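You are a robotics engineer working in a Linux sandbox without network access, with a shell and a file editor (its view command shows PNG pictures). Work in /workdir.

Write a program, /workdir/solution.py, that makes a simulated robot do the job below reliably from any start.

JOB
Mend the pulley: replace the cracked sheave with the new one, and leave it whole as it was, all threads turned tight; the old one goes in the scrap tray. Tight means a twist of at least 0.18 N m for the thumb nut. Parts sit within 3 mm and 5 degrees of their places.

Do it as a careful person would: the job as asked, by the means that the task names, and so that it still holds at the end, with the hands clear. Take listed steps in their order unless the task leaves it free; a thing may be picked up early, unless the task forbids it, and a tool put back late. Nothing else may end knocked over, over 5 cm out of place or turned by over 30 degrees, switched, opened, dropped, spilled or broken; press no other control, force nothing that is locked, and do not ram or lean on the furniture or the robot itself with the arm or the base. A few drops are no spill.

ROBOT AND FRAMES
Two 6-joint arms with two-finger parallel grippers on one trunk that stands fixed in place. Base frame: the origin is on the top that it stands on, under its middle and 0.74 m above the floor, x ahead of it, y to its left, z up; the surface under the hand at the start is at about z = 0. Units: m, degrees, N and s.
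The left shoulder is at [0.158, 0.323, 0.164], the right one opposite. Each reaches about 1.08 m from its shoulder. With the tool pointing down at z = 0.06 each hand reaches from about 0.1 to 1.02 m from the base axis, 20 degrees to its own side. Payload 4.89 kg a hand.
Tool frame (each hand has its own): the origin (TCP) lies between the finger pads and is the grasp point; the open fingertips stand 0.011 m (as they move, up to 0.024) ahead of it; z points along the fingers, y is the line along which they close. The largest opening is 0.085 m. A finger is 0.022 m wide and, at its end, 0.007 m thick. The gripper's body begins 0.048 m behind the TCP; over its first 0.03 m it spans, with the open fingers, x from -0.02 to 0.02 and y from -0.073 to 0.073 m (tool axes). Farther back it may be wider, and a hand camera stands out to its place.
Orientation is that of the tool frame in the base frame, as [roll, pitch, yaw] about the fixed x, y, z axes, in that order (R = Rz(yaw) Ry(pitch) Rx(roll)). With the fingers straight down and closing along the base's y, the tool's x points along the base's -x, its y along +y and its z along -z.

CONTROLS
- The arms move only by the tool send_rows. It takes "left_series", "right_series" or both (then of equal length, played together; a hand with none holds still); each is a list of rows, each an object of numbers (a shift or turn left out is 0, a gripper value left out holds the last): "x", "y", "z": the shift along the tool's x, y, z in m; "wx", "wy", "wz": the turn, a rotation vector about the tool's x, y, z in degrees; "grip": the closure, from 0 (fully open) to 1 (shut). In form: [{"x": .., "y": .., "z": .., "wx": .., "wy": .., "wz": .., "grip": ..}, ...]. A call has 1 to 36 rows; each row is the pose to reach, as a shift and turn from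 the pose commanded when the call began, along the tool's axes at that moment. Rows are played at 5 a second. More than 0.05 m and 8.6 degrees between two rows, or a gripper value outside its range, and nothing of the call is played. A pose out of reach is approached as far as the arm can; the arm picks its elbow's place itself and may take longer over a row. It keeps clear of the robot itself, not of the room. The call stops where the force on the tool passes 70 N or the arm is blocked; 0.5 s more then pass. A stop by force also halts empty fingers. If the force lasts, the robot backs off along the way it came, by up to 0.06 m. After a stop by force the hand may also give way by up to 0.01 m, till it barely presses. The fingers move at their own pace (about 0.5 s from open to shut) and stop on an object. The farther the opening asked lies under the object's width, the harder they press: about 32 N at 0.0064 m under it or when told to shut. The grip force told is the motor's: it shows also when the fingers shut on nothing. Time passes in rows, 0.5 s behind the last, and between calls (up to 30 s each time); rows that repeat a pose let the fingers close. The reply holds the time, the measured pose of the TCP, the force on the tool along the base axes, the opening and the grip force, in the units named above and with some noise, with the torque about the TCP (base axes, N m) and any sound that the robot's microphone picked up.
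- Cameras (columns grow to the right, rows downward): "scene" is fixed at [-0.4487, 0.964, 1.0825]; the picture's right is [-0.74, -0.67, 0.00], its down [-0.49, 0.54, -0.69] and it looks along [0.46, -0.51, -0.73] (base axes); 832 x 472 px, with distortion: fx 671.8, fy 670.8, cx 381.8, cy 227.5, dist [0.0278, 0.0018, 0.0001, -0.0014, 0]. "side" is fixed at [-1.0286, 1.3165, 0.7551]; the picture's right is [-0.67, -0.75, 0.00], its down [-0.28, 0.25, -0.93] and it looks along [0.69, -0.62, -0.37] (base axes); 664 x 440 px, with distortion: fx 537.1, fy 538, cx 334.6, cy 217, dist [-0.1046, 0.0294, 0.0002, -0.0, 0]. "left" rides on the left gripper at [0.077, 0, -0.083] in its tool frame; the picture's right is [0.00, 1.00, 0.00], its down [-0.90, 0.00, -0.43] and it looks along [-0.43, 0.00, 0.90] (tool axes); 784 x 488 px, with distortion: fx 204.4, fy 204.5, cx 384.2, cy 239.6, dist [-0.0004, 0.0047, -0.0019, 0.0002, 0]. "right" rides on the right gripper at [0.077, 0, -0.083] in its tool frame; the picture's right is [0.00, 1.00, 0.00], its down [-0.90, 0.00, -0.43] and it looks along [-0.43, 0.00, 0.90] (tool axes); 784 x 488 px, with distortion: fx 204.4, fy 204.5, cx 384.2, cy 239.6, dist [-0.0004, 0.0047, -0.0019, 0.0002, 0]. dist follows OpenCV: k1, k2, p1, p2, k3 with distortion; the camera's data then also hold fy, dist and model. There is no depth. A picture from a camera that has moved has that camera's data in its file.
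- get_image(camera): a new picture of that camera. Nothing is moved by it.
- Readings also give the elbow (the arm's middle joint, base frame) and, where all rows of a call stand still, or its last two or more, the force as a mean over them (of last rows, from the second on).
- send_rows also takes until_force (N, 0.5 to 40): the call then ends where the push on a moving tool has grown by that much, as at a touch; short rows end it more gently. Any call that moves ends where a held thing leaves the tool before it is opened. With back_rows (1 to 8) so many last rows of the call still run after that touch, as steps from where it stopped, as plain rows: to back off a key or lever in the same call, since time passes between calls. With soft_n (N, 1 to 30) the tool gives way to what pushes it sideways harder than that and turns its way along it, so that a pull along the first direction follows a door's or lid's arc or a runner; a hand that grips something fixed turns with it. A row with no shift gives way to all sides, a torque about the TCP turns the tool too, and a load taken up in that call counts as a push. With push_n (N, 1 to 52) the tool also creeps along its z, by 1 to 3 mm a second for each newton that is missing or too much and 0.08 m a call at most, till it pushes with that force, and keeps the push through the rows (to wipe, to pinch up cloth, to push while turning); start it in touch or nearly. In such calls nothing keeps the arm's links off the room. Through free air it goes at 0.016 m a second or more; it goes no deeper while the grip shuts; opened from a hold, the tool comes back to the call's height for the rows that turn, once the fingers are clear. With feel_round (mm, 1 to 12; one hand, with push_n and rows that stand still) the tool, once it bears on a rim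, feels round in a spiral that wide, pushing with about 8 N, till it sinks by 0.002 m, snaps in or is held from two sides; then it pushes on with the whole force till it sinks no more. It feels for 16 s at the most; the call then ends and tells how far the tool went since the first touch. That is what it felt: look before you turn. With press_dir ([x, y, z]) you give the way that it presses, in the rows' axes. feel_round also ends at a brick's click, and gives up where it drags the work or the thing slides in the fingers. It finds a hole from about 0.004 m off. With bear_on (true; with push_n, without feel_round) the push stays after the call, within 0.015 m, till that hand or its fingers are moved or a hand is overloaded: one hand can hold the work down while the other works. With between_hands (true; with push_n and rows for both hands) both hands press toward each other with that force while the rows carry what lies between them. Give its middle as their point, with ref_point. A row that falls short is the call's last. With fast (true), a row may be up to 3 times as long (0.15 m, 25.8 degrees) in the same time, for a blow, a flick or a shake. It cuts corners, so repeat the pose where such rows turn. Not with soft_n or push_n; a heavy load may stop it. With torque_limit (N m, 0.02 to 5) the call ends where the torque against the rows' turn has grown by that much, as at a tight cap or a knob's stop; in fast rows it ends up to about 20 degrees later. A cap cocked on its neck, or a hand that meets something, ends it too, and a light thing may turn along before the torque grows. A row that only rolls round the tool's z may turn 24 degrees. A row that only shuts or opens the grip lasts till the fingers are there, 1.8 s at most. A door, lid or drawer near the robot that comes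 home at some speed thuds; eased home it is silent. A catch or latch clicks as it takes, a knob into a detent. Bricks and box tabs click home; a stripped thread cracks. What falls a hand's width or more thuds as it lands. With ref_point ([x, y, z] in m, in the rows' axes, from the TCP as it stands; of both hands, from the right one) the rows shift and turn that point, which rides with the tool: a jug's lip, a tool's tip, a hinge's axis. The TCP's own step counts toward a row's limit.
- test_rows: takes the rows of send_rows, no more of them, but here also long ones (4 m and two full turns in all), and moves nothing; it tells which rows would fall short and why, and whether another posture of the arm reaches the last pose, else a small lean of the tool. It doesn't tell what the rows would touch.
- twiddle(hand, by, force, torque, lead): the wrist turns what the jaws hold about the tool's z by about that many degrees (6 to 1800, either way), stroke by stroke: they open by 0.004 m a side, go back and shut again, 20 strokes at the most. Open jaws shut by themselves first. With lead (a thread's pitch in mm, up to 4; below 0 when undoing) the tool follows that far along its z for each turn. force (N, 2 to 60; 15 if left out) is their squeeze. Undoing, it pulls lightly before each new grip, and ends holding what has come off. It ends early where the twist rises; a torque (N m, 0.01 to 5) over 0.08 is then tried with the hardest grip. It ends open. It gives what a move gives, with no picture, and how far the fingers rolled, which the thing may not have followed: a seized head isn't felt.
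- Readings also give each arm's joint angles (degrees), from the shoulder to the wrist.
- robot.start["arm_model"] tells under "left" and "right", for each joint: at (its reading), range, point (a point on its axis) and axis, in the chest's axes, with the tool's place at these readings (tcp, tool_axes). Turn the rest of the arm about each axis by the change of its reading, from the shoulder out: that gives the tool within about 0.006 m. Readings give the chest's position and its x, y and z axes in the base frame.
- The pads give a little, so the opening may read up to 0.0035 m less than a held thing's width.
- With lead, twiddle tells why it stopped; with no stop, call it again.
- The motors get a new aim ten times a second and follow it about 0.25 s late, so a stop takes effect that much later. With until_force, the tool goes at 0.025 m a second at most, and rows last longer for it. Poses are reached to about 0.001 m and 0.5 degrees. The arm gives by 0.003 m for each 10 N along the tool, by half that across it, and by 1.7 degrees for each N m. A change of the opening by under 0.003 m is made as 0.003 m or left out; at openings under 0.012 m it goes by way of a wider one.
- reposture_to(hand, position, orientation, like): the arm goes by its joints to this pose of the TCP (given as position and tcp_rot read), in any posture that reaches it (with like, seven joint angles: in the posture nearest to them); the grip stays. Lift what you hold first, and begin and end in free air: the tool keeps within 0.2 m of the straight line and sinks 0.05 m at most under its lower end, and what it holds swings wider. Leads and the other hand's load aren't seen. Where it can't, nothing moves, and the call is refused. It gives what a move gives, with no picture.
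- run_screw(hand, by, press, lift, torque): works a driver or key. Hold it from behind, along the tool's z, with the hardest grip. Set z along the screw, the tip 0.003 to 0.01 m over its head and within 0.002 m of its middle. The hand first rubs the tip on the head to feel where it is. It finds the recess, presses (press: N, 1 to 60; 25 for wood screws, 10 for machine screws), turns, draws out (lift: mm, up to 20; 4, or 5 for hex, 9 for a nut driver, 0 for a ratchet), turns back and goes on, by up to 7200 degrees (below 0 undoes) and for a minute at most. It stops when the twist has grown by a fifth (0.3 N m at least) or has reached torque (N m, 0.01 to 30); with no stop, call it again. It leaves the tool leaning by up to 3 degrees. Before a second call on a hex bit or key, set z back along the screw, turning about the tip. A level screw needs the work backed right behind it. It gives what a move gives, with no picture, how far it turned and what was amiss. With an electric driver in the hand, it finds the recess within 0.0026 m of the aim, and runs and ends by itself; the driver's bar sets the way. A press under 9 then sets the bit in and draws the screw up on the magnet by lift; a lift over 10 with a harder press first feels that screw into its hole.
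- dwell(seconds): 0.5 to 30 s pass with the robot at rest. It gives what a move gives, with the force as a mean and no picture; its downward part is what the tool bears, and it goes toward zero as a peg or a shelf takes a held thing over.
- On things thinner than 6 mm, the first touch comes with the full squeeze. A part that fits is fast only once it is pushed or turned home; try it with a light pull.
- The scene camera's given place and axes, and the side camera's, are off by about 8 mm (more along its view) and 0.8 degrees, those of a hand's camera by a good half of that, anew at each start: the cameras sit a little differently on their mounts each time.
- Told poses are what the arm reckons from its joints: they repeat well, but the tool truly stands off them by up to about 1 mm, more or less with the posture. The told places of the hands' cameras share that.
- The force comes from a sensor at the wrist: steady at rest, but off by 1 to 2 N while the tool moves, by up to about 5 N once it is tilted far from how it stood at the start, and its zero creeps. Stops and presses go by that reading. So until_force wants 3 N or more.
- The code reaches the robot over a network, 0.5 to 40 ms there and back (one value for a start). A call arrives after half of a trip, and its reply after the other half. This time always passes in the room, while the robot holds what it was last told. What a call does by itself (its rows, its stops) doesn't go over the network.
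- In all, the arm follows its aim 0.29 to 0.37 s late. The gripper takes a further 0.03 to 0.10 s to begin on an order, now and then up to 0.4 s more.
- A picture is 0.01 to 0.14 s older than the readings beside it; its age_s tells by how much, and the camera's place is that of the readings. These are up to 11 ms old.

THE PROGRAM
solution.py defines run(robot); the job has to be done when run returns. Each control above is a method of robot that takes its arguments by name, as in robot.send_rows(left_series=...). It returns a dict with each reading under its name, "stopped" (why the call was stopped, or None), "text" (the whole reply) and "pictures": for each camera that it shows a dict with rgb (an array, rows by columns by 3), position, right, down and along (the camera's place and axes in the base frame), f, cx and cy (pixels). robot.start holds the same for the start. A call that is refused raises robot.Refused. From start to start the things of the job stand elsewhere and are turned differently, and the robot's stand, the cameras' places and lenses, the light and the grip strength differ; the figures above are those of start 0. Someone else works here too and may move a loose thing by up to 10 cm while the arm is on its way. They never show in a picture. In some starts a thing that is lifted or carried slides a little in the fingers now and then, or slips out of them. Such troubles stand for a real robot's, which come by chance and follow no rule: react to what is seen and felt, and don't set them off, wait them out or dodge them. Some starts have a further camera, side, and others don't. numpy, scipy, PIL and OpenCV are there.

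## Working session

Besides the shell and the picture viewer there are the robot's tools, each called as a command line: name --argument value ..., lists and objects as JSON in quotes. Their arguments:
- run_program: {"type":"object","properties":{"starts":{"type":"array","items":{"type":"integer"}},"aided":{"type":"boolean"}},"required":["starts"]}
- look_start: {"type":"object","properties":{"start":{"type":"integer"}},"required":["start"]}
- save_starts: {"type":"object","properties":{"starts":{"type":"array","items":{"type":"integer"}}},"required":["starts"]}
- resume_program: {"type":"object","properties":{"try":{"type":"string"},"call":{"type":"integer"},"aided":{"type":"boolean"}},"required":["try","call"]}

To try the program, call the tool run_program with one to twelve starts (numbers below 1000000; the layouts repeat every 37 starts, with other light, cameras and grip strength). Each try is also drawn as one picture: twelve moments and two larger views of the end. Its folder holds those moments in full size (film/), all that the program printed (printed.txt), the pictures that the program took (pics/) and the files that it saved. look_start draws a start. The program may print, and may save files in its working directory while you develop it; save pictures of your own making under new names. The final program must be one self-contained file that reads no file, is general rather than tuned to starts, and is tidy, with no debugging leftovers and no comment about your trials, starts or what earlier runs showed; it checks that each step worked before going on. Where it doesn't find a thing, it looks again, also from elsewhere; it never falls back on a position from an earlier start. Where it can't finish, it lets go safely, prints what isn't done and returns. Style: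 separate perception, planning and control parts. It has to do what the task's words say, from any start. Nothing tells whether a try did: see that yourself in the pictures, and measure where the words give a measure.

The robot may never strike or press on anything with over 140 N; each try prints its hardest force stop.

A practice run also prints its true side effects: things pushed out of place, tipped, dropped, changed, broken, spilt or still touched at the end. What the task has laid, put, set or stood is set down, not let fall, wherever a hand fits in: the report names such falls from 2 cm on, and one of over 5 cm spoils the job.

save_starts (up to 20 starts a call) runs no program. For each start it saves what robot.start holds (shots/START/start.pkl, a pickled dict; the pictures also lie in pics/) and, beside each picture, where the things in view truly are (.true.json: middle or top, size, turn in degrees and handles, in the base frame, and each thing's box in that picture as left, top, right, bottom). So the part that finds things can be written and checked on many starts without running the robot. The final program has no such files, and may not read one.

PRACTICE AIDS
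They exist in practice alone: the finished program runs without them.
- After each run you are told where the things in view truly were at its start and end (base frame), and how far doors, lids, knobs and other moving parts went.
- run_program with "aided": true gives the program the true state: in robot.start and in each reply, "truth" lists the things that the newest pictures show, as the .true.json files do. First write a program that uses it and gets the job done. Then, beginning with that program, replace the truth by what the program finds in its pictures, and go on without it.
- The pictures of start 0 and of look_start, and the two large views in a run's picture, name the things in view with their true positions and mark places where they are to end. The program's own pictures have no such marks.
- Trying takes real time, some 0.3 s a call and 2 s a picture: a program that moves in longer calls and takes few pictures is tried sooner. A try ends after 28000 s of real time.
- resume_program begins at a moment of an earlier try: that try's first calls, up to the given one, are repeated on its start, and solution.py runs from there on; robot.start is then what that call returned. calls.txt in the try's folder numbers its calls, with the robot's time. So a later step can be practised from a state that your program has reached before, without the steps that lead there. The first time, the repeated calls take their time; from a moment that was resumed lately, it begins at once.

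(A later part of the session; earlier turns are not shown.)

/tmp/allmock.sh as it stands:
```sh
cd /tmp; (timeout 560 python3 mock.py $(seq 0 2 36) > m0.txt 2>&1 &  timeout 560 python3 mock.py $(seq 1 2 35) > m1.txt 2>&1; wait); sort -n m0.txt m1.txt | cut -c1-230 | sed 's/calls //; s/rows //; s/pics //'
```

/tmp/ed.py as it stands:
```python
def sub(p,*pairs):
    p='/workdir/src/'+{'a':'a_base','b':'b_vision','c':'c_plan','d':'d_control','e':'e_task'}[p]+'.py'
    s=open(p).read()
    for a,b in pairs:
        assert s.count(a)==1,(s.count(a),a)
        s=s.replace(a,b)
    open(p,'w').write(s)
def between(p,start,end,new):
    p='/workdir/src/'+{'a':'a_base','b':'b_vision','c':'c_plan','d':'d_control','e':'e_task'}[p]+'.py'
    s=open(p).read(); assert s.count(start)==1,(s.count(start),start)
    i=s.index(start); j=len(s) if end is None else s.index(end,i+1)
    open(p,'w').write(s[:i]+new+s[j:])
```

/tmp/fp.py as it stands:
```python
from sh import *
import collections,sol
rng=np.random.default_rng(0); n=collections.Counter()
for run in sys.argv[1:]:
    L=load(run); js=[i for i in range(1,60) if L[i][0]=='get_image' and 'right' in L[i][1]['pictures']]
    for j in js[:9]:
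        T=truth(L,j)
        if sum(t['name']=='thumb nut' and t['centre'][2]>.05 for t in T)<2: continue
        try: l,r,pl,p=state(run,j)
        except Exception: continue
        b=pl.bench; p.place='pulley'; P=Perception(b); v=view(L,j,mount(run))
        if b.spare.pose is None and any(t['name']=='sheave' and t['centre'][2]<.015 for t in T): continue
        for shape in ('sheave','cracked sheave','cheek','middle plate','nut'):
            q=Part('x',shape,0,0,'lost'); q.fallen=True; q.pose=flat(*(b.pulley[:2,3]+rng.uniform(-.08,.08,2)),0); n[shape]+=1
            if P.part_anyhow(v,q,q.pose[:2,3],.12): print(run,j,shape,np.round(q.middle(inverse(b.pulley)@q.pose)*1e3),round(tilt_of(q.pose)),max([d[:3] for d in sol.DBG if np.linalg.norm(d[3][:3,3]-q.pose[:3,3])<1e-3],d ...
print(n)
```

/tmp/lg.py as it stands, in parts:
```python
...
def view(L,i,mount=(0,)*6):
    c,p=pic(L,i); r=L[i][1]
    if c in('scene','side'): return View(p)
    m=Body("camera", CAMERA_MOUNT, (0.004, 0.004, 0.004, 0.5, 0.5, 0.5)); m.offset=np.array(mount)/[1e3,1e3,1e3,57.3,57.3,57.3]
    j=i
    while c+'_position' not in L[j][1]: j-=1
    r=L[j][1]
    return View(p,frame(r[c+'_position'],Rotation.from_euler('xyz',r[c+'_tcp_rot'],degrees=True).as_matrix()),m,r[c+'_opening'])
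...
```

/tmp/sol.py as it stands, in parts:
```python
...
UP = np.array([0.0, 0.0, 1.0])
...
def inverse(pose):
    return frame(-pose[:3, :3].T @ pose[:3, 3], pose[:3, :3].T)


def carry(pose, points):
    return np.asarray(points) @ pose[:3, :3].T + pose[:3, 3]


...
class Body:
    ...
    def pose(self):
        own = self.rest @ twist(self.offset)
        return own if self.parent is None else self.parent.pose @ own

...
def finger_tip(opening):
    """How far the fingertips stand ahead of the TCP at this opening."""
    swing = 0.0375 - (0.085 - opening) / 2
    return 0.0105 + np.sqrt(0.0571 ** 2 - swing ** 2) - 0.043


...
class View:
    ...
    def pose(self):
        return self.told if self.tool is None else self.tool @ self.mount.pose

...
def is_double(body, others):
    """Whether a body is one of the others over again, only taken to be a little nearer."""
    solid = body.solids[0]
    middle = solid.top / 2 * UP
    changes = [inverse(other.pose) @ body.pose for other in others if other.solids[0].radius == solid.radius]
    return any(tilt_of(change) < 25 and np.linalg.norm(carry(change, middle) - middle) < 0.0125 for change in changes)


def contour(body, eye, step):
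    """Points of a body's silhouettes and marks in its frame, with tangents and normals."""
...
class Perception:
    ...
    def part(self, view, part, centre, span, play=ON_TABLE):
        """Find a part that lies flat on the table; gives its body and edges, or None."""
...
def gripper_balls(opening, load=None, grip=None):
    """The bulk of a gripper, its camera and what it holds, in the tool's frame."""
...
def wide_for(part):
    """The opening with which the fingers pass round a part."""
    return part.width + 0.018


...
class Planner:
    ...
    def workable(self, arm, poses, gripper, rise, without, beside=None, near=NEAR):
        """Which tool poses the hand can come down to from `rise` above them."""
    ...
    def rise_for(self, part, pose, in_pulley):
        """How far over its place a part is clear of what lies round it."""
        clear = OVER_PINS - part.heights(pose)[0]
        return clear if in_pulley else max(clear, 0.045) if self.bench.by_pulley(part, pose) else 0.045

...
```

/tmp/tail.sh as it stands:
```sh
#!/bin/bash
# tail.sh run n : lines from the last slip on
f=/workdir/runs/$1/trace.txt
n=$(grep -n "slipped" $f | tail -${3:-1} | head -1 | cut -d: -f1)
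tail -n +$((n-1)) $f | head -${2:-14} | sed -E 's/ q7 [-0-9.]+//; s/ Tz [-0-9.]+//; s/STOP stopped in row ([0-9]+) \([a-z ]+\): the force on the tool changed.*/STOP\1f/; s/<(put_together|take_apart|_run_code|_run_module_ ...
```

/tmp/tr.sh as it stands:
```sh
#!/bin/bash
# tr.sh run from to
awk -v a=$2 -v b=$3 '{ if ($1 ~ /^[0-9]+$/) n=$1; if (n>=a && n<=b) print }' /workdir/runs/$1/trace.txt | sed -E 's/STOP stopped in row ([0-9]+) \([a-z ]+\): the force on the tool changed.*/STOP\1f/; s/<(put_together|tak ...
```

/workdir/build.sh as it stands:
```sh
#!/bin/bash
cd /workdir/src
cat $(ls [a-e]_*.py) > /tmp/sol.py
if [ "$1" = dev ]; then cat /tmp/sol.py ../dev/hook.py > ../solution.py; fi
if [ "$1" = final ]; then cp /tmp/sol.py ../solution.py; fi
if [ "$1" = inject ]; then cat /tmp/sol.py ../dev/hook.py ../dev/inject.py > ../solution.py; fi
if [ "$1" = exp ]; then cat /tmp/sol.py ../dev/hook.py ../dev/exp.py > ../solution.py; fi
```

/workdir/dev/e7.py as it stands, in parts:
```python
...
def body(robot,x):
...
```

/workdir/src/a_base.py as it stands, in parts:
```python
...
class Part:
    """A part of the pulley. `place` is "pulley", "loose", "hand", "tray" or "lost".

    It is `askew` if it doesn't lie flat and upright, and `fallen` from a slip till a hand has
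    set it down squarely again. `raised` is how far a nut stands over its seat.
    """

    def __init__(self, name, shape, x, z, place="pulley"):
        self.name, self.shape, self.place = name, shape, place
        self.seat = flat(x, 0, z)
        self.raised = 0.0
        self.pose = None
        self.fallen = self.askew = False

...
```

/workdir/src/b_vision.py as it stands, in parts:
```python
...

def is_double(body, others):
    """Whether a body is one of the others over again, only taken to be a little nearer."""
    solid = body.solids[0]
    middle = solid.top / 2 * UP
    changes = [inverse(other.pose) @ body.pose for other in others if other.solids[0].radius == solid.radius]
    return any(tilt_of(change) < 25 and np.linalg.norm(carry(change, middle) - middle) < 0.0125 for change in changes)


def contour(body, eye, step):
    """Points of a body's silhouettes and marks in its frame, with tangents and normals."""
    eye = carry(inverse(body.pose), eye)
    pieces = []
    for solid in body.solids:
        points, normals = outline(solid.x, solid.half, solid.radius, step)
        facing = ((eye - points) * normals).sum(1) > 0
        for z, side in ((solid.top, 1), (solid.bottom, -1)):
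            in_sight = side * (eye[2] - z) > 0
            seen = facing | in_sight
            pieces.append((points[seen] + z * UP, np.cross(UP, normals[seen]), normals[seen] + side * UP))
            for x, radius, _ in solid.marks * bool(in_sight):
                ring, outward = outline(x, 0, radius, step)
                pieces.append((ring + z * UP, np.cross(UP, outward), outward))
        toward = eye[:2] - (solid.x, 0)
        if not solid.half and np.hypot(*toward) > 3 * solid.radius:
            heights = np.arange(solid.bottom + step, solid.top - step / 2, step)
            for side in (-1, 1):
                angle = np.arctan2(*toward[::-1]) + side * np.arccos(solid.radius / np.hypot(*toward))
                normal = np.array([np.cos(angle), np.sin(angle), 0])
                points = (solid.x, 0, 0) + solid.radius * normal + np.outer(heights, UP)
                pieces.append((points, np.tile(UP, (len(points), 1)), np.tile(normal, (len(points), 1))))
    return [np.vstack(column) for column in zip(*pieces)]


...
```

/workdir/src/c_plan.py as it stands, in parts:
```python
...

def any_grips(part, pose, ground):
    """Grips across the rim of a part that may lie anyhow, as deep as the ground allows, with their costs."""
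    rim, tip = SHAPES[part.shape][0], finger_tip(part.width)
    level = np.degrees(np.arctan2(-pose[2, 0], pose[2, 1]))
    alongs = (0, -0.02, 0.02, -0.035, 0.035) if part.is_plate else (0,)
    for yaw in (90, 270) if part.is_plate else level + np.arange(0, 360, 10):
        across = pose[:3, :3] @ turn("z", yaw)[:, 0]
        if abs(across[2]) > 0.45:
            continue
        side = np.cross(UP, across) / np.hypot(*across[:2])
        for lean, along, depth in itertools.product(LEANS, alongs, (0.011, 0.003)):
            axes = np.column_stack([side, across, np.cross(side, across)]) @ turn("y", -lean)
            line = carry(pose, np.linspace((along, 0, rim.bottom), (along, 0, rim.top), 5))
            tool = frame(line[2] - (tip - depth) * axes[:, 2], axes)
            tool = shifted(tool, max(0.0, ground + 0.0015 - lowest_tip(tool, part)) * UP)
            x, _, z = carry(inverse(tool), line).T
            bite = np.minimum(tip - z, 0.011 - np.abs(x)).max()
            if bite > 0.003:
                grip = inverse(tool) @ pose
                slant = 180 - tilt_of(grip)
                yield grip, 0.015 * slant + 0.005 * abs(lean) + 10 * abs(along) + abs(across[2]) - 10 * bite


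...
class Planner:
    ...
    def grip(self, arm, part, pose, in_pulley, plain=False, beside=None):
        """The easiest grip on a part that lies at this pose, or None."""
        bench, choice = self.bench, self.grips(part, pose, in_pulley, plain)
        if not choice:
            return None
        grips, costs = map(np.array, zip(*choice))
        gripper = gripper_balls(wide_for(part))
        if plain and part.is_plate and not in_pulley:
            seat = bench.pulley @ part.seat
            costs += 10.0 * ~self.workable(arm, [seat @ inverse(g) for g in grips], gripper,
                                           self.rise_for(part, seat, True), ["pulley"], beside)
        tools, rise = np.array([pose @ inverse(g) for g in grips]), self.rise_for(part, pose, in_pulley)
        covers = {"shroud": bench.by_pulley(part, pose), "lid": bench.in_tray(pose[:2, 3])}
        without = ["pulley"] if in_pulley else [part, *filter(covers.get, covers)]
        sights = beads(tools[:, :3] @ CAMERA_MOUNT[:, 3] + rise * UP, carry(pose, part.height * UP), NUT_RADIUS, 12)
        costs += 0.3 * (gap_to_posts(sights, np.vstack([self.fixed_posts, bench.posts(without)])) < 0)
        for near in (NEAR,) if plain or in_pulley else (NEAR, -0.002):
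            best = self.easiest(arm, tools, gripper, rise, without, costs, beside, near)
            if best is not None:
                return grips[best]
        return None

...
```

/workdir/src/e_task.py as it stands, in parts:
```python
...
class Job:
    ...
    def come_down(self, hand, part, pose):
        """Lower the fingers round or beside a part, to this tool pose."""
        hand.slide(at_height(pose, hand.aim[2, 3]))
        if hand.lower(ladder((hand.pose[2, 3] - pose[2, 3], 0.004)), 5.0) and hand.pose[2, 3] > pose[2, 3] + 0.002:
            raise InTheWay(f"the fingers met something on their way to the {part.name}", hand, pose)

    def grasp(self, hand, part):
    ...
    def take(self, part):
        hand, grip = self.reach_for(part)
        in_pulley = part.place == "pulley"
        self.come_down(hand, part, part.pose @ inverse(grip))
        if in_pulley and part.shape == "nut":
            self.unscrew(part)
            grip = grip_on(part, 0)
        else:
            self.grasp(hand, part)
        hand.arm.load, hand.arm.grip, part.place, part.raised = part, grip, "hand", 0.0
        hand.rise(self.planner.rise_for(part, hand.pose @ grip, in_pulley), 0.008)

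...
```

View /tmp/v/a.png

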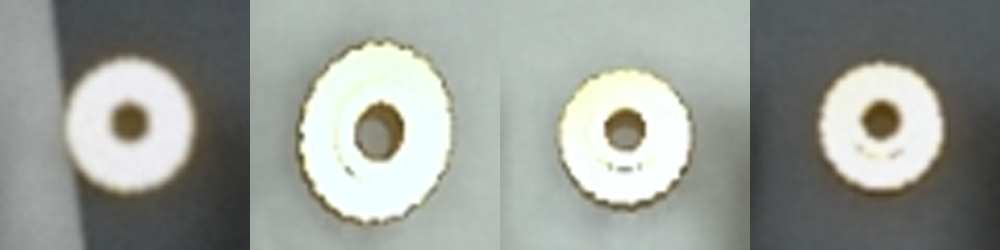

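```bash
cd /workdir && rm -rf /tmp/src_e21 && cp -r src /tmp/src_e21 && ./build.sh inject && bash /tmp/allmock.sh | cut -c1-40 | awk '{print $1,$2,$3,$7}' | tr '\n' ';'; grep -h "Mis\|Trace\|Error" /tmp/m0.txt /tmp/m1.txt | cut -c1-200
```

```text
0 ok 366 14;1 ok 361 7;2 ok 333 5;3 ok 344 5;4 ok 346 5;5 ok 354 6;6 ok 358 7;7 ok 344 5;8 ok 345 5;9 ok 331 5;10 ok 345 5;11 ok 339 5;12 ok 348 6;13 ok 358 8;14 ok 340 5;15 ok 363 13;16 ok 342 5;17 ok 346 6;18 ok 332 5;19 ok 344 6;20 ok 345 5;21 ok 342 6;22 ok 383 10;23 ok 344 6;24 ok 344 5;25 ok 352 7;26 ok 347 5;27 ok 342 6;28 ok 348 6;29 ok 344 6;30 ok 374 17;31 ok 346 5;32 ok 355 6;33 ok 342 5;34 ok 344 5;35 ok 337 5;36 ok 358 8;
```

run_program --starts '[7,8,12,14,18,37,39,40,42,43]' --aided true

```text
start 7: the program ran to its end; ended at 965 s after 518 calls; force stops 0; side effects: none; picture: runs/026_start7/film.png
truly, at the start (base frame, m): pulley shell middle [0.3, 0.093, 0.037], turned -121.0 degrees; sheave middle [0.261, 0.428, 0.007], turned -118.0 degrees; middle plate middle [0.289, 0.075, 0.039], turned -121.0 degrees; sheave middle [0.289, 0.075, 0.043], turned -121.0 degrees; outer cheek middle [0.289, 0.075, 0.055], turned -121.0 degrees; thumb nut middle [0.313, 0.115, 0.066], turned -121.0 degrees; thumb nut middle [0.266, 0.036, 0.066], turned -121.0 degrees; cracked sheave middle [0.289, 0.075, 0.019], turned -121.0 degrees; scrap top [0.317, -0.14, 0.004], turned -90.0 degrees; leaflet middle [0.604, 0.228, 0.133], turned -91.0 degrees; scrap tray middle [0.317, -0.14, 0.015], turned -90.0 degrees
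truly, at the end (base frame, m): pulley shell middle [0.3, 0.093, 0.037], turned -121.0 degrees; sheave middle [0.29, 0.076, 0.019], turned 178.0 degrees; middle plate middle [0.29, 0.076, 0.039], turned -121.0 degrees; outer cheek middle [0.29, 0.076, 0.055], turned -121.0 degrees; thumb nut middle [0.313, 0.115, 0.066], turned -113.0 degrees; thumb nut middle [0.266, 0.036, 0.066], turned -109.0 degrees; cracked sheave middle [0.316, -0.141, 0.011], turned -90.0 degrees; scrap top [0.317, -0.14, 0.004], turned -90.0 degrees; scrap tray middle [0.317, -0.14, 0.015], turned -90.0 degrees
Mishap: the new sheave slipped from the fingers.
Mishap: the new sheave slipped from the fingers.
Mishap: the new sheave slipped from the fingers.
Mishap: the outer cheek slipped from the fingers.
Mishap: the outer cheek slipped from the fingers.
Mishap: the upper sheave slipped from the fingers.
Mishap: the middle plate slipped from the fingers.
Mishap: the middle plate slipped from the fingers.
Mishap: the outer cheek slipped from the fingers.
The first thumb nut is tight: 0.27 N m.
The second thumb nut is tight: 0.26 N m.
The pulley is mended.

start 8: the program ran to its end; ended at 634 s after 353 calls; force stops 0; side effects: none; picture: runs/026_start8/film.png
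truly, at the start (base frame, m): pulley shell middle [0.283, 0.121, 0.037], turned -118.0 degrees; sheave middle [0.346, 0.439, 0.007], turned 109.0 degrees; middle plate middle [0.274, 0.102, 0.039], turned -118.0 degrees; sheave middle [0.274, 0.102, 0.043], turned -118.0 degrees; outer cheek middle [0.274, 0.102, 0.055], turned -118.0 degrees; thumb nut middle [0.295, 0.143, 0.066], turned -118.0 degrees; thumb nut middle [0.252, 0.062, 0.066], turned -118.0 degrees; cracked sheave middle [0.274, 0.102, 0.019], turned -118.0 degrees; scrap top [0.317, -0.14, 0.004], turned -90.0 degrees; leaflet middle [0.568, 0.134, 0.133], turned -86.0 degrees; scrap tray middle [0.317, -0.14, 0.015], turned -90.0 degrees
truly, at the end (base frame, m): pulley shell middle [0.283, 0.119, 0.037], turned -117.0 degrees; sheave middle [0.274, 0.101, 0.019], turned 109.0 degrees; middle plate middle [0.274, 0.1, 0.039], turned -117.0 degrees; sheave middle [0.274, 0.1, 0.043], turned -79.0 degrees; outer cheek middle [0.238, 0.156, 0.017], turned -119.0 degrees; thumb nut middle [0.335, 0.06, 0.01], turned -129.0 degrees; cracked sheave middle [0.318, -0.14, 0.011], turned -91.0 degrees; scrap top [0.317, -0.14, 0.004], turned -90.0 degrees; scrap tray middle [0.317, -0.14, 0.015], turned -90.0 degrees
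Mishap: the new sheave slipped from the fingers.
Mishap: the first thumb nut slipped from the fingers.
Mishap: the upper sheave slipped from the fingers.
Mishap: the lower sheave slipped from the fingers.
Mishap: the new sheave slipped from the fingers.
Mishap: the new sheave slipped from the fingers.
Mishap: the outer cheek slipped from the fingers.
Mishap: the outer cheek slipped from the fingers.
Mishap: the fingers met something on their way to the outer cheek.
Mishap: the fingers met something on their way to the outer cheek.
Mishap: the fingers met something on their way to the outer cheek.
Mishap: the fingers met something on their way to the outer cheek.
Mishap: the fingers met something on their way to the outer cheek.
Stopped: the fingers met something on their way to the outer cheek. Not done: put the pulley together with the new sheave; turn the thumb nuts tight; leave the pulley in its place and check it.

start 12: the program ran to its end; ended at 619 s after 345 calls; force stops 0; side effects: none; picture: runs/026_start12/film.png
truly, at the start (base frame, m): pulley shell middle [0.194, 0.083, 0.037], turned -66.0 degrees; sheave middle [0.085, 0.276, 0.007], turned 1.0 degrees; middle plate middle [0.203, 0.064, 0.039], turned -66.0 degrees; sheave middle [0.203, 0.064, 0.043], turned -66.0 degrees; outer cheek middle [0.203, 0.064, 0.055], turned -66.0 degrees; thumb nut middle [0.184, 0.106, 0.066], turned -66.0 degrees; thumb nut middle [0.221, 0.022, 0.066], turned -66.0 degrees; cracked sheave middle [0.203, 0.064, 0.019], turned -66.0 degrees; scrap top [0.217, -0.19, 0.004], turned -90.0 degrees; leaflet middle [0.45, 0.121, 0.133], turned -90.0 degrees; scrap tray middle [0.217, -0.19, 0.015], turned -90.0 degrees
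truly, at the end (base frame, m): pulley shell middle [0.199, 0.086, 0.037], turned -69.0 degrees; sheave middle [0.207, 0.067, 0.019], turned 166.0 degrees; middle plate middle [0.06, 0.156, 0.012], turned -90.0 degrees; sheave middle [0.156, -0.035, 0.01], turned -95.0 degrees; outer cheek middle [0.24, 0.216, 0.008], turned 0.0 degrees; thumb nut middle [0.29, 0.052, 0.01], turned -113.0 degrees; thumb nut middle [0.133, 0.036, 0.01], turned -42.0 degrees; cracked sheave middle [0.218, -0.188, 0.011], turned -90.0 degrees; scrap top [0.217, -0.19, 0.004], turned -90.0 degrees; scrap tray middle [0.217, -0.19, 0.015], turned -90.0 degrees; leaflet middle [0.45, 0.121, 0.133], turned -90.0 degrees
Mishap: the new sheave slipped from the fingers.
Mishap: the second thumb nut slipped from the fingers.
Mishap: the outer cheek slipped from the fingers.
Mishap: the middle plate slipped from the fingers.
Mishap: the middle plate slipped from the fingers.
Mishap: the middle plate slipped from the fingers.
Mishap: the fingers met something on their way to the middle plate.
Mishap: the fingers met something on their way to the middle plate.
Mishap: the middle plate couldn't be brought over the pulley.
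Mishap: the middle plate couldn't be brought over the pulley.
Mishap: the middle plate couldn't be brought over the pulley.
Mishap: the middle plate couldn't be brought over the pulley.
Mishap: the middle plate couldn't be brought over the pulley.
Mishap: the middle plate couldn't be brought over the pulley.
Stopped: the middle plate couldn't be brought over the pulley. Not done: put the pulley together with the new sheave; turn the thumb nuts tight; leave the pulley in its place and check it.

start 14: the program ran to its end; ended at 874 s after 504 calls; force stops 0; side effects: none; picture: runs/026_start14/film.png
truly, at the start (base frame, m): pulley shell middle [0.262, 0.035, 0.037], turned -106.0 degrees; sheave middle [0.252, 0.344, 0.007], turned 164.0 degrees; middle plate middle [0.256, 0.015, 0.039], turned -106.0 degrees; sheave middle [0.256, 0.015, 0.043], turned -106.0 degrees; outer cheek middle [0.256, 0.015, 0.055], turned -106.0 degrees; thumb nut middle [0.269, 0.059, 0.066], turned -106.0 degrees; thumb nut middle [0.243, -0.029, 0.066], turned -106.0 degrees; cracked sheave middle [0.256, 0.015, 0.019], turned -106.0 degrees; scrap top [0.267, -0.19, 0.004], turned -90.0 degrees; leaflet middle [0.501, 0.111, 0.133], turned -84.0 degrees; scrap tray middle [0.267, -0.19, 0.015], turned -90.0 degrees
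truly, at the end (base frame, m): pulley shell middle [0.262, 0.034, 0.037], turned -107.0 degrees; sheave middle [0.256, 0.015, 0.019], turned 148.0 degrees; middle plate middle [0.255, 0.015, 0.039], turned -106.0 degrees; outer cheek middle [0.256, 0.014, 0.055], turned -106.0 degrees; thumb nut middle [0.269, 0.059, 0.066], turned -32.0 degrees; thumb nut middle [0.242, -0.029, 0.066], turned -173.0 degrees; cracked sheave middle [0.269, -0.189, 0.011], turned -119.0 degrees; scrap top [0.267, -0.19, 0.004], turned -90.0 degrees; scrap tray middle [0.267, -0.19, 0.015], turned -90.0 degrees; leaflet middle [0.501, 0.111, 0.133], turned -84.0 degrees
Mishap: the lower sheave slipped from the fingers.
Mishap: the lower sheave slipped from the fingers.
Mishap: the upper sheave slipped from the fingers.
Mishap: the second thumb nut slipped from the fingers.
Mishap: the second thumb nut slipped from the fingers.
The first thumb nut is tight: 0.28 N m.
The second thumb nut is tight: 0.33 N m.
The pulley is mended.

start 18: the program ran to its end; ended at 939 s after 520 calls; force stops 0; side effects: none; picture: runs/026_start18/film.png
truly, at the start (base frame, m): pulley shell middle [0.209, 0.09, 0.037], turned -103.0 degrees; sheave middle [0.035, 0.242, 0.007], turned 132.0 degrees; middle plate middle [0.204, 0.07, 0.039], turned -103.0 degrees; outer cheek middle [0.204, 0.07, 0.055], turned -103.0 degrees; thumb nut middle [0.214, 0.115, 0.066], turned -103.0 degrees; thumb nut middle [0.194, 0.025, 0.066], turned -103.0 degrees; scrap top [0.217, -0.19, 0.004], turned -90.0 degrees; leaflet middle [0.485, 0.2, 0.133], turned -81.0 degrees; scrap tray middle [0.217, -0.19, 0.015], turned -90.0 degrees
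truly, at the end (base frame, m): pulley shell middle [0.209, 0.09, 0.037], turned -103.0 degrees; sheave middle [0.204, 0.07, 0.019], turned 99.0 degrees; middle plate middle [0.204, 0.07, 0.039], turned -103.0 degrees; outer cheek middle [0.204, 0.07, 0.055], turned -103.0 degrees; thumb nut middle [0.214, 0.115, 0.066], turned -50.0 degrees; thumb nut middle [0.194, 0.025, 0.066], turned -58.0 degrees; cracked sheave middle [0.219, -0.192, 0.011], turned -119.0 degrees; scrap top [0.217, -0.19, 0.004], turned -90.0 degrees; scrap tray middle [0.217, -0.19, 0.015], turned -90.0 degrees
Mishap: the middle plate slipped from the fingers.
Mishap: the middle plate slipped from the fingers.
Mishap: the middle plate slipped from the fingers.
Mishap: the upper sheave slipped from the fingers.
Mishap: the second thumb nut slipped from the fingers.
Mishap: the second thumb nut slipped from the fingers.
Mishap: the second thumb nut slipped from the fingers.
The first thumb nut is tight: 0.33 N m.
The second thumb nut is tight: 0.33 N m.
The pulley is mended.

start 37: the program ran to its end; ended at 912 s after 472 calls; force stops 0; side effects: none; picture: runs/026_start37/film.png
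truly, at the start (base frame, m): pulley shell middle [0.12, 0.159, 0.037], turned -55.0 degrees; sheave middle [-0.051, 0.469, 0.007], turned 10.0 degrees; middle plate middle [0.132, 0.142, 0.039], turned -55.0 degrees; sheave middle [0.132, 0.142, 0.043], turned -55.0 degrees; outer cheek middle [0.132, 0.142, 0.055], turned -55.0 degrees; thumb nut middle [0.105, 0.18, 0.066], turned -55.0 degrees; thumb nut middle [0.159, 0.105, 0.066], turned -55.0 degrees; cracked sheave middle [0.132, 0.142, 0.019], turned -55.0 degrees; scrap top [0.117, -0.14, 0.004], turned -90.0 degrees; leaflet middle [0.396, 0.212, 0.133], turned -89.0 degrees; scrap tray middle [0.117, -0.14, 0.015], turned -90.0 degrees
truly, at the end (base frame, m): pulley shell middle [0.12, 0.161, 0.037], turned -54.0 degrees; sheave middle [0.131, 0.144, 0.019], turned 173.0 degrees; middle plate middle [0.132, 0.144, 0.039], turned -55.0 degrees; sheave middle [0.132, 0.144, 0.043], turned -44.0 degrees; outer cheek middle [0.131, 0.144, 0.056], turned -55.0 degrees; thumb nut middle [0.023, 0.181, 0.01], turned -43.0 degrees; thumb nut middle [0.186, 0.154, 0.01], turned -28.0 degrees; cracked sheave middle [0.118, -0.121, 0.011], turned -53.0 degrees; scrap top [0.117, -0.14, 0.004], turned -90.0 degrees; scrap tray middle [0.117, -0.14, 0.015], turned -90.0 degrees
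Mishap: the left hand fell short.
Mishap: the new sheave slipped from the fingers.
Mishap: the second thumb nut slipped from the fingers.
Mishap: the upper sheave slipped from the fingers.
Mishap: the middle plate slipped from the fingers.
Mishap: the middle plate slipped from the fingers.
Mishap: the fingers met something on their way to the new sheave.
Mishap: the new sheave slipped from the fingers.
Mishap: the middle plate slipped from the fingers.
Mishap: the middle plate slipped from the fingers.
Mishap: the middle plate slipped from the fingers.
Mishap: the outer cheek slipped from the fingers.
Mishap: the outer cheek slipped from the fingers.
Mishap: the outer cheek slipped from the fingers.
Mishap: the outer cheek slipped from the fingers.
Mishap: the first thumb nut slipped from the fingers.
Stopped: the first thumb nut is out of reach. Not done: put the pulley together with the new sheave; turn the thumb nuts tight; leave the pulley in its place and check it.

start 39: the program ran to its end; ended at 892 s after 504 calls; force stops 0; side effects: none; picture: runs/026_start39/film.png
truly, at the start (base frame, m): pulley shell middle [0.259, 0.11, 0.037], turned -108.0 degrees; sheave middle [0.079, 0.196, 0.007], turned 67.0 degrees; middle plate middle [0.253, 0.09, 0.039], turned -108.0 degrees; outer cheek middle [0.253, 0.09, 0.055], turned -108.0 degrees; thumb nut middle [0.267, 0.134, 0.066], turned -108.0 degrees; thumb nut middle [0.239, 0.046, 0.066], turned -108.0 degrees; scrap top [0.267, -0.14, 0.004], turned -90.0 degrees; leaflet middle [0.534, 0.131, 0.133], turned -91.0 degrees; scrap tray middle [0.267, -0.14, 0.015], turned -90.0 degrees
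truly, at the end (base frame, m): pulley shell middle [0.26, 0.109, 0.037], turned -108.0 degrees; middle plate middle [0.253, 0.09, 0.039], turned -107.0 degrees; outer cheek middle [0.253, 0.09, 0.055], turned -108.0 degrees; thumb nut middle [0.268, 0.133, 0.066], turned 1.0 degrees; thumb nut middle [0.239, 0.046, 0.066], turned -172.0 degrees; cracked sheave middle [0.268, -0.14, 0.011], turned -119.0 degrees; scrap top [0.267, -0.14, 0.004], turned -90.0 degrees; scrap tray middle [0.267, -0.14, 0.015], turned -90.0 degrees
Mishap: the outer cheek slipped from the fingers.
Mishap: the middle plate slipped from the fingers.
Mishap: the lower sheave slipped from the fingers.
Mishap: the lower sheave slipped from the fingers.
Mishap: the new sheave slipped from the fingers.
Mishap: the new sheave slipped from the fingers.
Mishap: the middle plate slipped from the fingers.
Mishap: the middle plate slipped from the fingers.
The first thumb nut is tight: 0.27 N m.
The second thumb nut is tight: 0.26 N m.
The pulley is mended.

start 40: the program ran to its end; ended at 1129 s after 643 calls; force stops 0; side effects: none; picture: runs/026_start40/film.png
truly, at the start (base frame, m): pulley shell middle [0.323, 0.181, 0.037], turned -130.0 degrees; sheave middle [0.248, 0.43, 0.007], turned -39.0 degrees; middle plate middle [0.309, 0.165, 0.039], turned -130.0 degrees; sheave middle [0.309, 0.165, 0.043], turned -130.0 degrees; outer cheek middle [0.309, 0.165, 0.055], turned -130.0 degrees; thumb nut middle [0.339, 0.2, 0.066], turned -130.0 degrees; thumb nut middle [0.28, 0.13, 0.066], turned -130.0 degrees; cracked sheave middle [0.309, 0.165, 0.019], turned -130.0 degrees; scrap top [0.317, -0.14, 0.004], turned -90.0 degrees; leaflet middle [0.541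, 0.036, 0.133], turned -95.0 degrees; scrap tray middle [0.317, -0.14, 0.015], turned -90.0 degrees
truly, at the end (base frame, m): pulley shell middle [0.322, 0.181, 0.037], turned -130.0 degrees; sheave middle [0.309, 0.165, 0.019], turned 174.0 degrees; middle plate middle [0.309, 0.165, 0.039], turned -129.0 degrees; sheave middle [0.309, 0.165, 0.043], turned -161.0 degrees; outer cheek middle [0.309, 0.165, 0.055], turned -130.0 degrees; thumb nut middle [0.279, 0.13, 0.066], turned -166.0 degrees; thumb nut middle [0.338, 0.2, 0.066], turned -30.0 degrees; cracked sheave middle [0.318, -0.141, 0.011], turned -120.0 degrees; scrap top [0.317, -0.14, 0.004], turned -90.0 degrees; scrap tray middle [0.317, -0.14, 0.015], turned -90.0 degrees; leaflet middle [0.541, 0.036, 0.133], turned -95.0 degrees
Mishap: the new sheave slipped from the fingers.
Mishap: the new sheave slipped from the fingers.
Mishap: the first thumb nut slipped from the fingers.
Mishap: the second thumb nut slipped from the fingers.
Mishap: the second thumb nut slipped from the fingers.
Mishap: the upper sheave slipped from the fingers.
Mishap: the middle plate slipped from the fingers.
Mishap: the upper sheave slipped from the fingers.
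Mishap: the upper sheave slipped from the fingers.
Mishap: the outer cheek slipped from the fingers.
Mishap: the first thumb nut isn't where it was seen.
Mishap: the first thumb nut slipped from the fingers.
Mishap: the first thumb nut slipped from the fingers.
The first thumb nut is tight: 0.27 N m.
The second thumb nut is tight: 0.31 N m.
The pulley is mended.

start 42: the program ran to its end; ended at 976 s after 538 calls; force stops 0; side effects: none; picture: runs/026_start42/film.png
truly, at the start (base frame, m): pulley shell middle [0.317, 0.225, 0.037], turned -52.0 degrees; sheave middle [0.2, 0.487, 0.007], turned 159.0 degrees; middle plate middle [0.329, 0.208, 0.039], turned -52.0 degrees; sheave middle [0.329, 0.208, 0.043], turned -52.0 degrees; outer cheek middle [0.329, 0.208, 0.055], turned -52.0 degrees; thumb nut middle [0.301, 0.245, 0.066], turned -52.0 degrees; thumb nut middle [0.357, 0.172, 0.066], turned -52.0 degrees; cracked sheave middle [0.329, 0.208, 0.019], turned -52.0 degrees; scrap top [0.317, -0.14, 0.004], turned -90.0 degrees; leaflet middle [0.552, 0.222, 0.133], turned -85.0 degrees; scrap tray middle [0.317, -0.14, 0.015], turned -90.0 degrees
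truly, at the end (base frame, m): pulley shell middle [0.316, 0.225, 0.037], turned -52.0 degrees; sheave middle [0.329, 0.209, 0.019], turned 143.0 degrees; middle plate middle [0.329, 0.209, 0.039], turned -52.0 degrees; sheave middle [0.329, 0.209, 0.043], turned -44.0 degrees; outer cheek middle [0.329, 0.209, 0.055], turned -52.0 degrees; thumb nut middle [0.301, 0.245, 0.066], turned -76.0 degrees; thumb nut middle [0.357, 0.173, 0.066], turned -122.0 degrees; cracked sheave middle [0.318, -0.14, 0.011], turned -87.0 degrees; scrap top [0.317, -0.14, 0.004], turned -90.0 degrees; scrap tray middle [0.317, -0.14, 0.015], turned -90.0 degrees
Mishap: the new sheave slipped from the fingers.
Mishap: the new sheave slipped from the fingers.
Mishap: the upper sheave slipped from the fingers.
Mishap: the upper sheave slipped from the fingers.
Mishap: the lower sheave slipped from the fingers.
Mishap: the lower sheave slipped from the fingers.
Mishap: the new sheave slipped from the fingers.
Mishap: the upper sheave slipped from the fingers.
The first thumb nut is tight: 0.26 N m.
The second thumb nut is tight: 0.30 N m.
The pulley is mended.

start 43: the program ran to its end; ended at 962 s after 521 calls; force stops 0; side effects: none; picture: runs/026_start43/film.png
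truly, at the start (base frame, m): pulley shell middle [0.232, 0.148, 0.037], turned -72.0 degrees; sheave middle [0.218, 0.52, 0.007], turned 130.0 degrees; middle plate middle [0.238, 0.129, 0.039], turned -72.0 degrees; sheave middle [0.238, 0.129, 0.043], turned -72.0 degrees; outer cheek middle [0.238, 0.129, 0.055], turned -72.0 degrees; thumb nut middle [0.224, 0.173, 0.066], turned -72.0 degrees; thumb nut middle [0.252, 0.085, 0.066], turned -72.0 degrees; cracked sheave middle [0.238, 0.129, 0.019], turned -72.0 degrees; scrap top [0.217, -0.14, 0.004], turned -90.0 degrees; leaflet middle [0.452, 0.018, 0.133], turned -102.0 degrees; scrap tray middle [0.217, -0.14, 0.015], turned -90.0 degrees
truly, at the end (base frame, m): pulley shell middle [0.231, 0.148, 0.037], turned -72.0 degrees; sheave middle [0.237, 0.129, 0.019], turned 86.0 degrees; middle plate middle [0.237, 0.129, 0.039], turned -72.0 degrees; outer cheek middle [0.237, 0.129, 0.055], turned -72.0 degrees; thumb nut middle [0.223, 0.172, 0.066], turned 72.0 degrees; thumb nut middle [0.251, 0.085, 0.066], turned 178.0 degrees; cracked sheave middle [0.217, -0.125, 0.011], turned -90.0 degrees; scrap top [0.217, -0.14, 0.004], turned -90.0 degrees; leaflet middle [0.452, 0.018, 0.133], turned -102.0 degrees; scrap tray middle [0.217, -0.14, 0.015], turned -90.0 degrees
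Mishap: the new sheave slipped from the fingers.
Mishap: the outer cheek slipped from the fingers.
Mishap: the first thumb nut slipped from the fingers.
Mishap: the first thumb nut slipped from the fingers.
Mishap: the first thumb nut slipped from the fingers.
The first thumb nut is tight: 0.31 N m.
The second thumb nut is tight: 0.30 N m.
The pulley is mended.
```

```bash
cd /tmp && bash tail.sh 026_start8 26 1 170 | grep -v sightings | cut -c1-170 | head -22; echo ----; grep -n "fell short" -B5 -A3 /workdir/runs/026_start37/trace.txt | cut -c1-260; echo ---; bash tail.sh 026_start37 16 1 170| grep -v sightings; echo ---; grep -n "couldn't be brought" -B7 /workdir/runs/026_start12/trace.txt | sed -E 's/ Tz [-0-9.]+//; s/F \[.*\]//' | cut -c1-150 | head -26
```

```text
289 r go<travel<hover<fit_in 2 t524 [0.2556,0.1269,0.114] F [0.3,0.1,0.0] op 0.068 
## Mishap: the outer cheek slipped from the fingers.
290 r go<travel<view_of<fell_home 6 t526 [0.2678,0.1312,0.1403] F [0.6,-0.2,-0.3] op 0.0853 
291 PIC right look<view_of<fell_home<find_part
 pulley None None
292 r go<travel<view_of<inspect 1 t527 [0.2489,0.1535,0.1282] F [0.4,-0.4,-0.1] op 0.0853 
293 PIC right look<view_of<inspect<find_part
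 part None None
 ANYHOW outer cheek True True [0.238 0.156 0.018] tilt 12 | true [([0.238,0.156,0.017],12)]
294 r go<travel<hover<reach_for 10 t532 [0.2617,0.1964,0.1222] F [0.7,-0.6,-0.9] op 0.0745 
295 PIC right look<reach_for<take
 part [ 0.2368 0.1574 0.0056 60.6339] cheek 0.57/171 e(-1.2 1.4 4.6 -0.4 tilt12)
 ANYHOW outer cheek True True [0.237 0.157 0.018] tilt 15 | true [([0.238,0.156,0.017],12)]
296 r go<slide<come_down<take 1 t534 [0.2622,0.1976,0.1223] F [0.5,0.0,-0.8] op 0.0745 
297 r lower<come_down<take 23 t539 [0.262,0.1975,0.049] F [0.5,0.0,-1.1] op 0.0745 STOP22f
## Mishap: the fingers met something on their way to the outer cheek.
298 r open_to<back_off 1 t540 [0.262,0.1976,0.0491] F [0.66,-0.03,-1.09] op 0.0853 
299 r come_up<back_off 1 t541 [0.262,0.1974,0.0596] F [0.8,-0.3,-1.4] op 0.0853 
300 r come_up<back_off 1 t542 [0.262,0.1972,0.0694] F [0.5,0.0,-1.3] op 0.0853 
301 r come_up<back_off 1 t542 [0.2618,0.1971,0.0794] F [0.8,0.3,-1.2] op 0.0853 
302 r come_up<back_off 1 t543 [0.2619,0.1971,0.0891] F [0.7,0.5,-1.2] op 0.0853 
303 r come_up<back_off 1 t544 [0.2615,0.1967,0.0996] F [1.1,-0.2,-1.2] op 0.0853 
----
66-42 PIC left look<reach_for<take<_take2
67-    sightings new sheave [(0.533, -0.052, 0.471, 90.0)]
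68-    part [-0.0513  0.4685 -0.0008 89.9998] sheav 0.76/144 e(-0.3 -0.5 -0.8)
69-43 l go<slide<come_down<take 1 t81 [-0.0593, 0.4799, 0.0646] q7 -27.9 F [-0.1, 0.2, 1.2] Tz 0.0 op 0.0705  
70-44 l lower<come_down<take<_take2 11 t82 [-0.0585, 0.4793, 0.0623] q7 -28.0 F [0.1, 0.0, 1.1] Tz 0.01 op 0.0705  ["left hand out of reach, approached as far as the arm can: row 2 (row 2: the arm would meet the robot's body; short by 0.005 m and 0.0 degrees)"
71:## Mishap: the left hand fell short.
72-45 l open_to<back_off<survey<_run_code 1 t83 [-0.0585, 0.4793, 0.0622] q7 -28.0 F [-0.04, 0.04, 1.25] Tz 0.05 op 0.0832  
73-46 l come_up<back_off<survey<_run_code 1 t84 [-0.0584, 0.4791, 0.0723] q7 -28.0 F [-0.3, 0.8, 0.7] Tz -0.06 op 0.0832  
74-47 l come_up<back_off<survey<_run_code 1 t85 [-0.0585, 0.4794, 0.0821] q7 -28.0 F [-0.2, -0.1, 0.7] Tz 0.0 op 0.0832  
---
441 r go<travel<hover<line_up 4 t820 [0.1631,0.1174,0.1157] F [-0.3,0.0,0.6] op 0.0376 
## Mishap: the first thumb nut slipped from the fingers.
442 r go<travel<view_of<fell_home 2 t822 [0.1779,0.0866,0.1526] F [-0.5,-0.2,-0.1] op 0.0848 
443 PIC right look<view_of<fell_home<find_part
 pulley [ 0.132 0.1435 0.0039 125.4921] shell 0.40/10 e(0.1 -0.8 1.4 -0.5); middl 0.00/0 e(-0.0 -0.5 0.9 0.5); sheav 0.00/0 e(-0.0 -0.5 0.9); cheek 0.86/181 e(0.7 -0.5 1.
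444 r go<travel<view_of<inspect 1 t824 [0.1825,0.0983,0.1278] F [-0.3,-0.9,0.6] op 0.0848 
445 PIC right look<view_of<inspect<find_part
 part [ 0.1846 0.154 0.0029 162.1 ] nut 0.87/46 e(-1.4 -0.0 -0.1 tilt180)
 ANYHOW first thumb nut True True [0.186 0.154 0.01 ] tilt 180 | true [([0.186,0.154,0.01],180)]
446 r go<travel<hover<reach_for 13 t830 [0.1914,0.1595,0.1205] F [-1.3,-0.1,-0.3] op 0.0449 
447 PIC right look<reach_for<take
 part None None
 ANYHOW first thumb nut True True [0.035 0.178 0.023] tilt 7 | true [([0.023,0.181,0.01],0)]
448 r go<travel<hover<reach_for 7 t835 [0.0861,0.1721,0.1129] F [-0.1,-0.3,0.4] op 0.0449 
---
378-281 r lower<come_down<take<_take2 12 t510 [0.0591, 0.1563, 0.0207] q7 -13.7  op 0.0744  
379-282 r shut_on<grasp<take<_take2 1 t512 [0.0591, 0.1562, 0.0211] q7 -13.8  op 0.056  
380-283 r go<slide<rise<take 6 t514 [0.0589, 0.1556, 0.0649] q7 -13.8  op 0.056  
381-284 r go<travel<hover<park 1 t515 [0.0601, 0.1554, 0.0659] q7 -13.9  op 0.056  
382-285 r lower<set_down<park<line_up 18 t519 [0.06, 0.1563, 0.021] q7 -13.9  op 0.056 STOP stopped in row 18 (right hand): the force on the tool chan
383-286 r open_to<set_down<park<line_up 1 t520 [0.06, 0.1564, 0.0209] q7 -13.9  op 0.0739  
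384-287 r go<slide<rise<set_down 4 t522 [0.0601, 0.156, 0.0705] q7 -13.9  op 0.0739  
385:## Mishap: the middle plate couldn't be brought over the pulley.
--
392-292 r lower<come_down<take<_take2 12 t529 [0.06, 0.1565, 0.0209] q7 -13.9  op 0.0739  
393-293 r shut_on<grasp<take<_take2 1 t530 [0.06, 0.1565, 0.0209] q7 -14.1  op 0.056  
394-294 r go<slide<rise<take 6 t532 [0.0601, 0.1567, 0.066] q7 -14.1  op 0.056  
395-295 r go<travel<hover<park 1 t533 [0.0599, 0.1554, 0.0664] q7 -14.1  op 0.056  
396-296 r lower<set_down<park<line_up 18 t537 [0.0602, 0.1562, 0.021] q7 -14.1  op 0.056 STOP stopped in row 18 (right hand): the force on the tool ch
397-297 r open_to<set_down<park<line_up 1 t538 [0.0602, 0.1561, 0.021] q7 -14.1  op 0.0739  
398-298 r go<slide<rise<set_down 4 t540 [0.0599, 0.1556, 0.0705] q7 -14.1  op 0.0739  
399:## Mishap: the middle plate couldn't be brought over the pulley.
--
406-303 r lower<come_down<take<_take2 12 t547 [0.0593, 0.1564, 0.0209] q7 -13.9  op 0.0739  
407-304 r shut_on<grasp<take<_take2 1 t549 [0.0593, 0.1564, 0.021] q7 -14.0  op 0.056  
408-305 r go<slide<rise<take 6 t551 [0.0592, 0.1563, 0.0656] q7 -13.9  op 0.056  
409-306 r go<travel<hover<park 1 t552 [0.0603, 0.1562, 0.0663] q7 -14.0  op 0.056  
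410-307 r lower<set_down<park<line_up 18 t556 [0.0605, 0.1563, 0.0211] q7 -14.1  op 0.056 STOP stopped in row 18 (right hand): the force on the tool c
411-308 r open_to<set_down<park<line_up 1 t557 [0.0605, 0.1563, 0.0211] q7 -14.1  op 0.0739  
412-309 r go<slide<rise<set_down 4 t558 [0.0603, 0.1558, 0.0709] q7 -14.1  op 0.0739  
413:## Mishap: the middle plate couldn't be brought over the pulley.
```

```bash
cd /tmp && cat > e22.py <<'E'
from ed import *
between('b','def is_double(body, others):','def contour(','''def is_double(view, body, others):
    """Whether a body is one of the others over again, only taken to be a little nearer or farther."""
    solid, eye = body.solids[0], view.pose[:3, 3]
    middle = carry(body.pose, solid.top / 2 * UP)
    sight = (middle - eye) / np.linalg.norm(middle - eye)
    offsets = [carry(other.pose, solid.top / 2 * UP) - middle for other in others if other.solids[0].radius == solid.radius]
    return any(abs(offset @ sight) < 0.03 and np.linalg.norm(np.cross(offset, sight)) < 0.005 for offset in offsets)


''')
sub('b',('is_double(body, others)\n','is_double(view, body, others)\n'))
sub('a',('''`raised` is how far a nut stands over its seat.
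''','''`raised` is how far a nut stands over its seat. `bumps` are the
    tool poses that the fingers couldn't come down to while it has been lying loose.
'''),('''        self.pose = None
        self.fallen''','''        self.pose, self.bumps = None, []
        self.fallen'''))
sub('c',('''        bench, choice = self.bench, self.grips(part, pose, in_pulley, plain)
        if not choice:
            return None
        grips, costs = map(np.array, zip(*choice))
        gripper = gripper_balls(wide_for(part))
        if plain and part.is_plate and not in_pulley:
            seat = bench.pulley @ part.seat
            costs += 10.0 * ~self.workable(arm, [seat @ inverse(g) for g in grips], gripper,
                                           self.rise_for(part, seat, True), ["pulley"], beside)
''','''        bench, gripper = self.bench, gripper_balls(wide_for(part))
        choice = self.grips(part, pose, in_pulley, plain)
        if plain and part.is_plate and not in_pulley:
            seat = bench.pulley @ part.seat
            fitting = self.workable(arm, [seat @ inverse(grip) for grip, _ in choice], gripper,
                                    self.rise_for(part, seat, True), ["pulley"], beside)
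            choice = list(itertools.compress(choice, fitting)) or choice
        for bump in part.bumps:
            choice = [(grip, cost) for grip, cost in choice if not same_fingers(pose @ inverse(grip), bump, part.width)]
        if not choice:
            return None
        grips, costs = map(np.array, zip(*choice))
'''),('''def any_grips(part, pose, ground):''','''def same_fingers(tool, other, opening):
    """Whether the fingertips are in about the same two places at both tool poses."""
    tips = np.array([(0, side * opening / 2, finger_tip(opening)) for side in (-1, 1)])
    return any(np.abs(carry(tool, tips) - carry(other, pair)).max() < 0.012 for pair in (tips, tips[::-1]))


def any_grips(part, pose, ground):'''))
sub('e',('''pose[2, 3] + 0.002:
            raise InTheWay''','''pose[2, 3] + 0.002:
            part.bumps += [pose] * (part.place == "loose")
            raise InTheWay'''),
('''        hand.arm.load, hand.arm.grip, part.place, part.raised = part, grip, "hand", 0.0
''','''        hand.arm.load, hand.arm.grip = part, grip
        part.place, part.raised, part.bumps = "hand", 0.0, []
'''))
E
python e22.py; cd /workdir; ./build.sh inject; cd /tmp; python fp.py 023_start0 023_start17 025_start11 2>&1 | tail -3 | cut -c1-200; sed -i 's/,max(\[d\[:3\].*default=0),flush/,flush/' fp.py;  python fp.py 023_start0 023_start17 025_start11 > r0.txt & python fp.py 023_start30 023_start4 025_start33 > r1.txt; wait; cat r0.txt r1.txt;  R=$(cd /workdir/runs; ls -d 025_start*); (python reg.py $(echo $R | tr ' ' '\n' | sed -n 1~2p) > r0.txt 2>&1 & python reg.py $(echo $R | tr ' ' '\n' | sed -n 2~2p) > r1.txt 2>&1; wait); cat r0.txt r1.txt | grep -o '![^ ]*'; bash tr.sh 026_start8 304 352 | grep "^    pulley\|ANYHOW\|lower<" | cut -c1-140 | head -12
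```

```text
Counter({'sheave': 24, 'cracked sheave': 24, 'cheek': 24, 'middle plate': 24, 'nut': 24})
Counter({'sheave': 24, 'cracked sheave': 24, 'cheek': 24, 'middle plate': 24, 'nut': 24})
Counter({'sheave': 25, 'cracked sheave': 25, 'cheek': 25, 'middle plate': 25, 'nut': 25})
!o83/59:5
!o12/14:7
    pulley [ 0.2745  0.1029  0.0031 64.4575] shell 0.74/27 e(0.3 0.4 0.6 0.5); middl 1.00/95 e(0.5 0.6 0.2 1.0); sheav 1.00/90 e(0.4 0.9 0.1
    ANYHOW outer cheek True True [0.238 0.157 0.018] tilt 13 | true [([0.238,0.156,0.017],12)]
    ANYHOW second thumb nut True True [0.332 0.065 0.021] tilt 8 | true [([0.335,0.06,0.01],0)]
    ANYHOW outer cheek True True [0.238 0.157 0.019] tilt 13 | true [([0.238,0.156,0.017],12)]
309 r lower<come_down<take<_take2 23 t561 [0.2615,0.1951,0.0511] q7 -10.6 F [1.0,1.7,-0.2] Tz 0.03 op 0.0745 STOP22f
    pulley [ 0.2743  0.1029  0.003  64.3419] shell 0.81/27 e(0.2 0.4 0.5 0.3); middl 1.00/94 e(0.4 0.5 0.1 0.8); sheav 1.00/89 e(0.3 0.9 0.0
    ANYHOW outer cheek True True [0.238 0.157 0.017] tilt 10 | true [([0.238,0.156,0.017],12)]
    ANYHOW first thumb nut False False [0.336 0.062 0.01 ] tilt 0 | true [([0.335,0.06,0.01],0)]
    ANYHOW second thumb nut True True [0.331 0.065 0.021] tilt 10 | true [([0.335,0.06,0.01],0)]
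    ANYHOW outer cheek True True [0.238 0.157 0.019] tilt 14 | true [([0.238,0.156,0.017],12)]
321 r lower<come_down<take<_take2 22 t582 [0.2614,0.1949,0.0508] q7 -11.0 F [0.9,0.1,-1.0] Tz -0.04 op 0.0745 STOP21f
    pulley [ 0.2744  0.1019  0.003  63.8893] shell 0.74/31 e(0.4 0.3 0.5 0.9); middl 0.98/96 e(0.3 0.5 0.0 0.4); sheav 1.00/89 e(0.1 0.8 -0.
```

```bash
cd /workdir && rm -rf /tmp/src_e22 && cp -r src /tmp/src_e22 && ./build.sh inject && bash /tmp/allmock.sh | cut -c1-40 | awk '{print $1,$2}' | tr '\n' ';'; grep -h "Mis\|Trace\|Error" /tmp/m0.txt /tmp/m1.txt | cut -c1-200
```

```text
0 ok;1 ok;2 ok;3 ok;4 ok;5 ok;6 ok;7 ok;8 ok;9 ok;10 ok;11 ok;12 ok;13 ok;14 ok;15 ok;16 ok;17 ok;18 ok;19 ok;20 ok;21 ok;22 ok;23 ok;24 ok;25 ok;26 ok;27 ok;28 ok;29 ok;30 ok;31 ok;32 ok;33 ok;34 ok;35 ok;36 ok;
```

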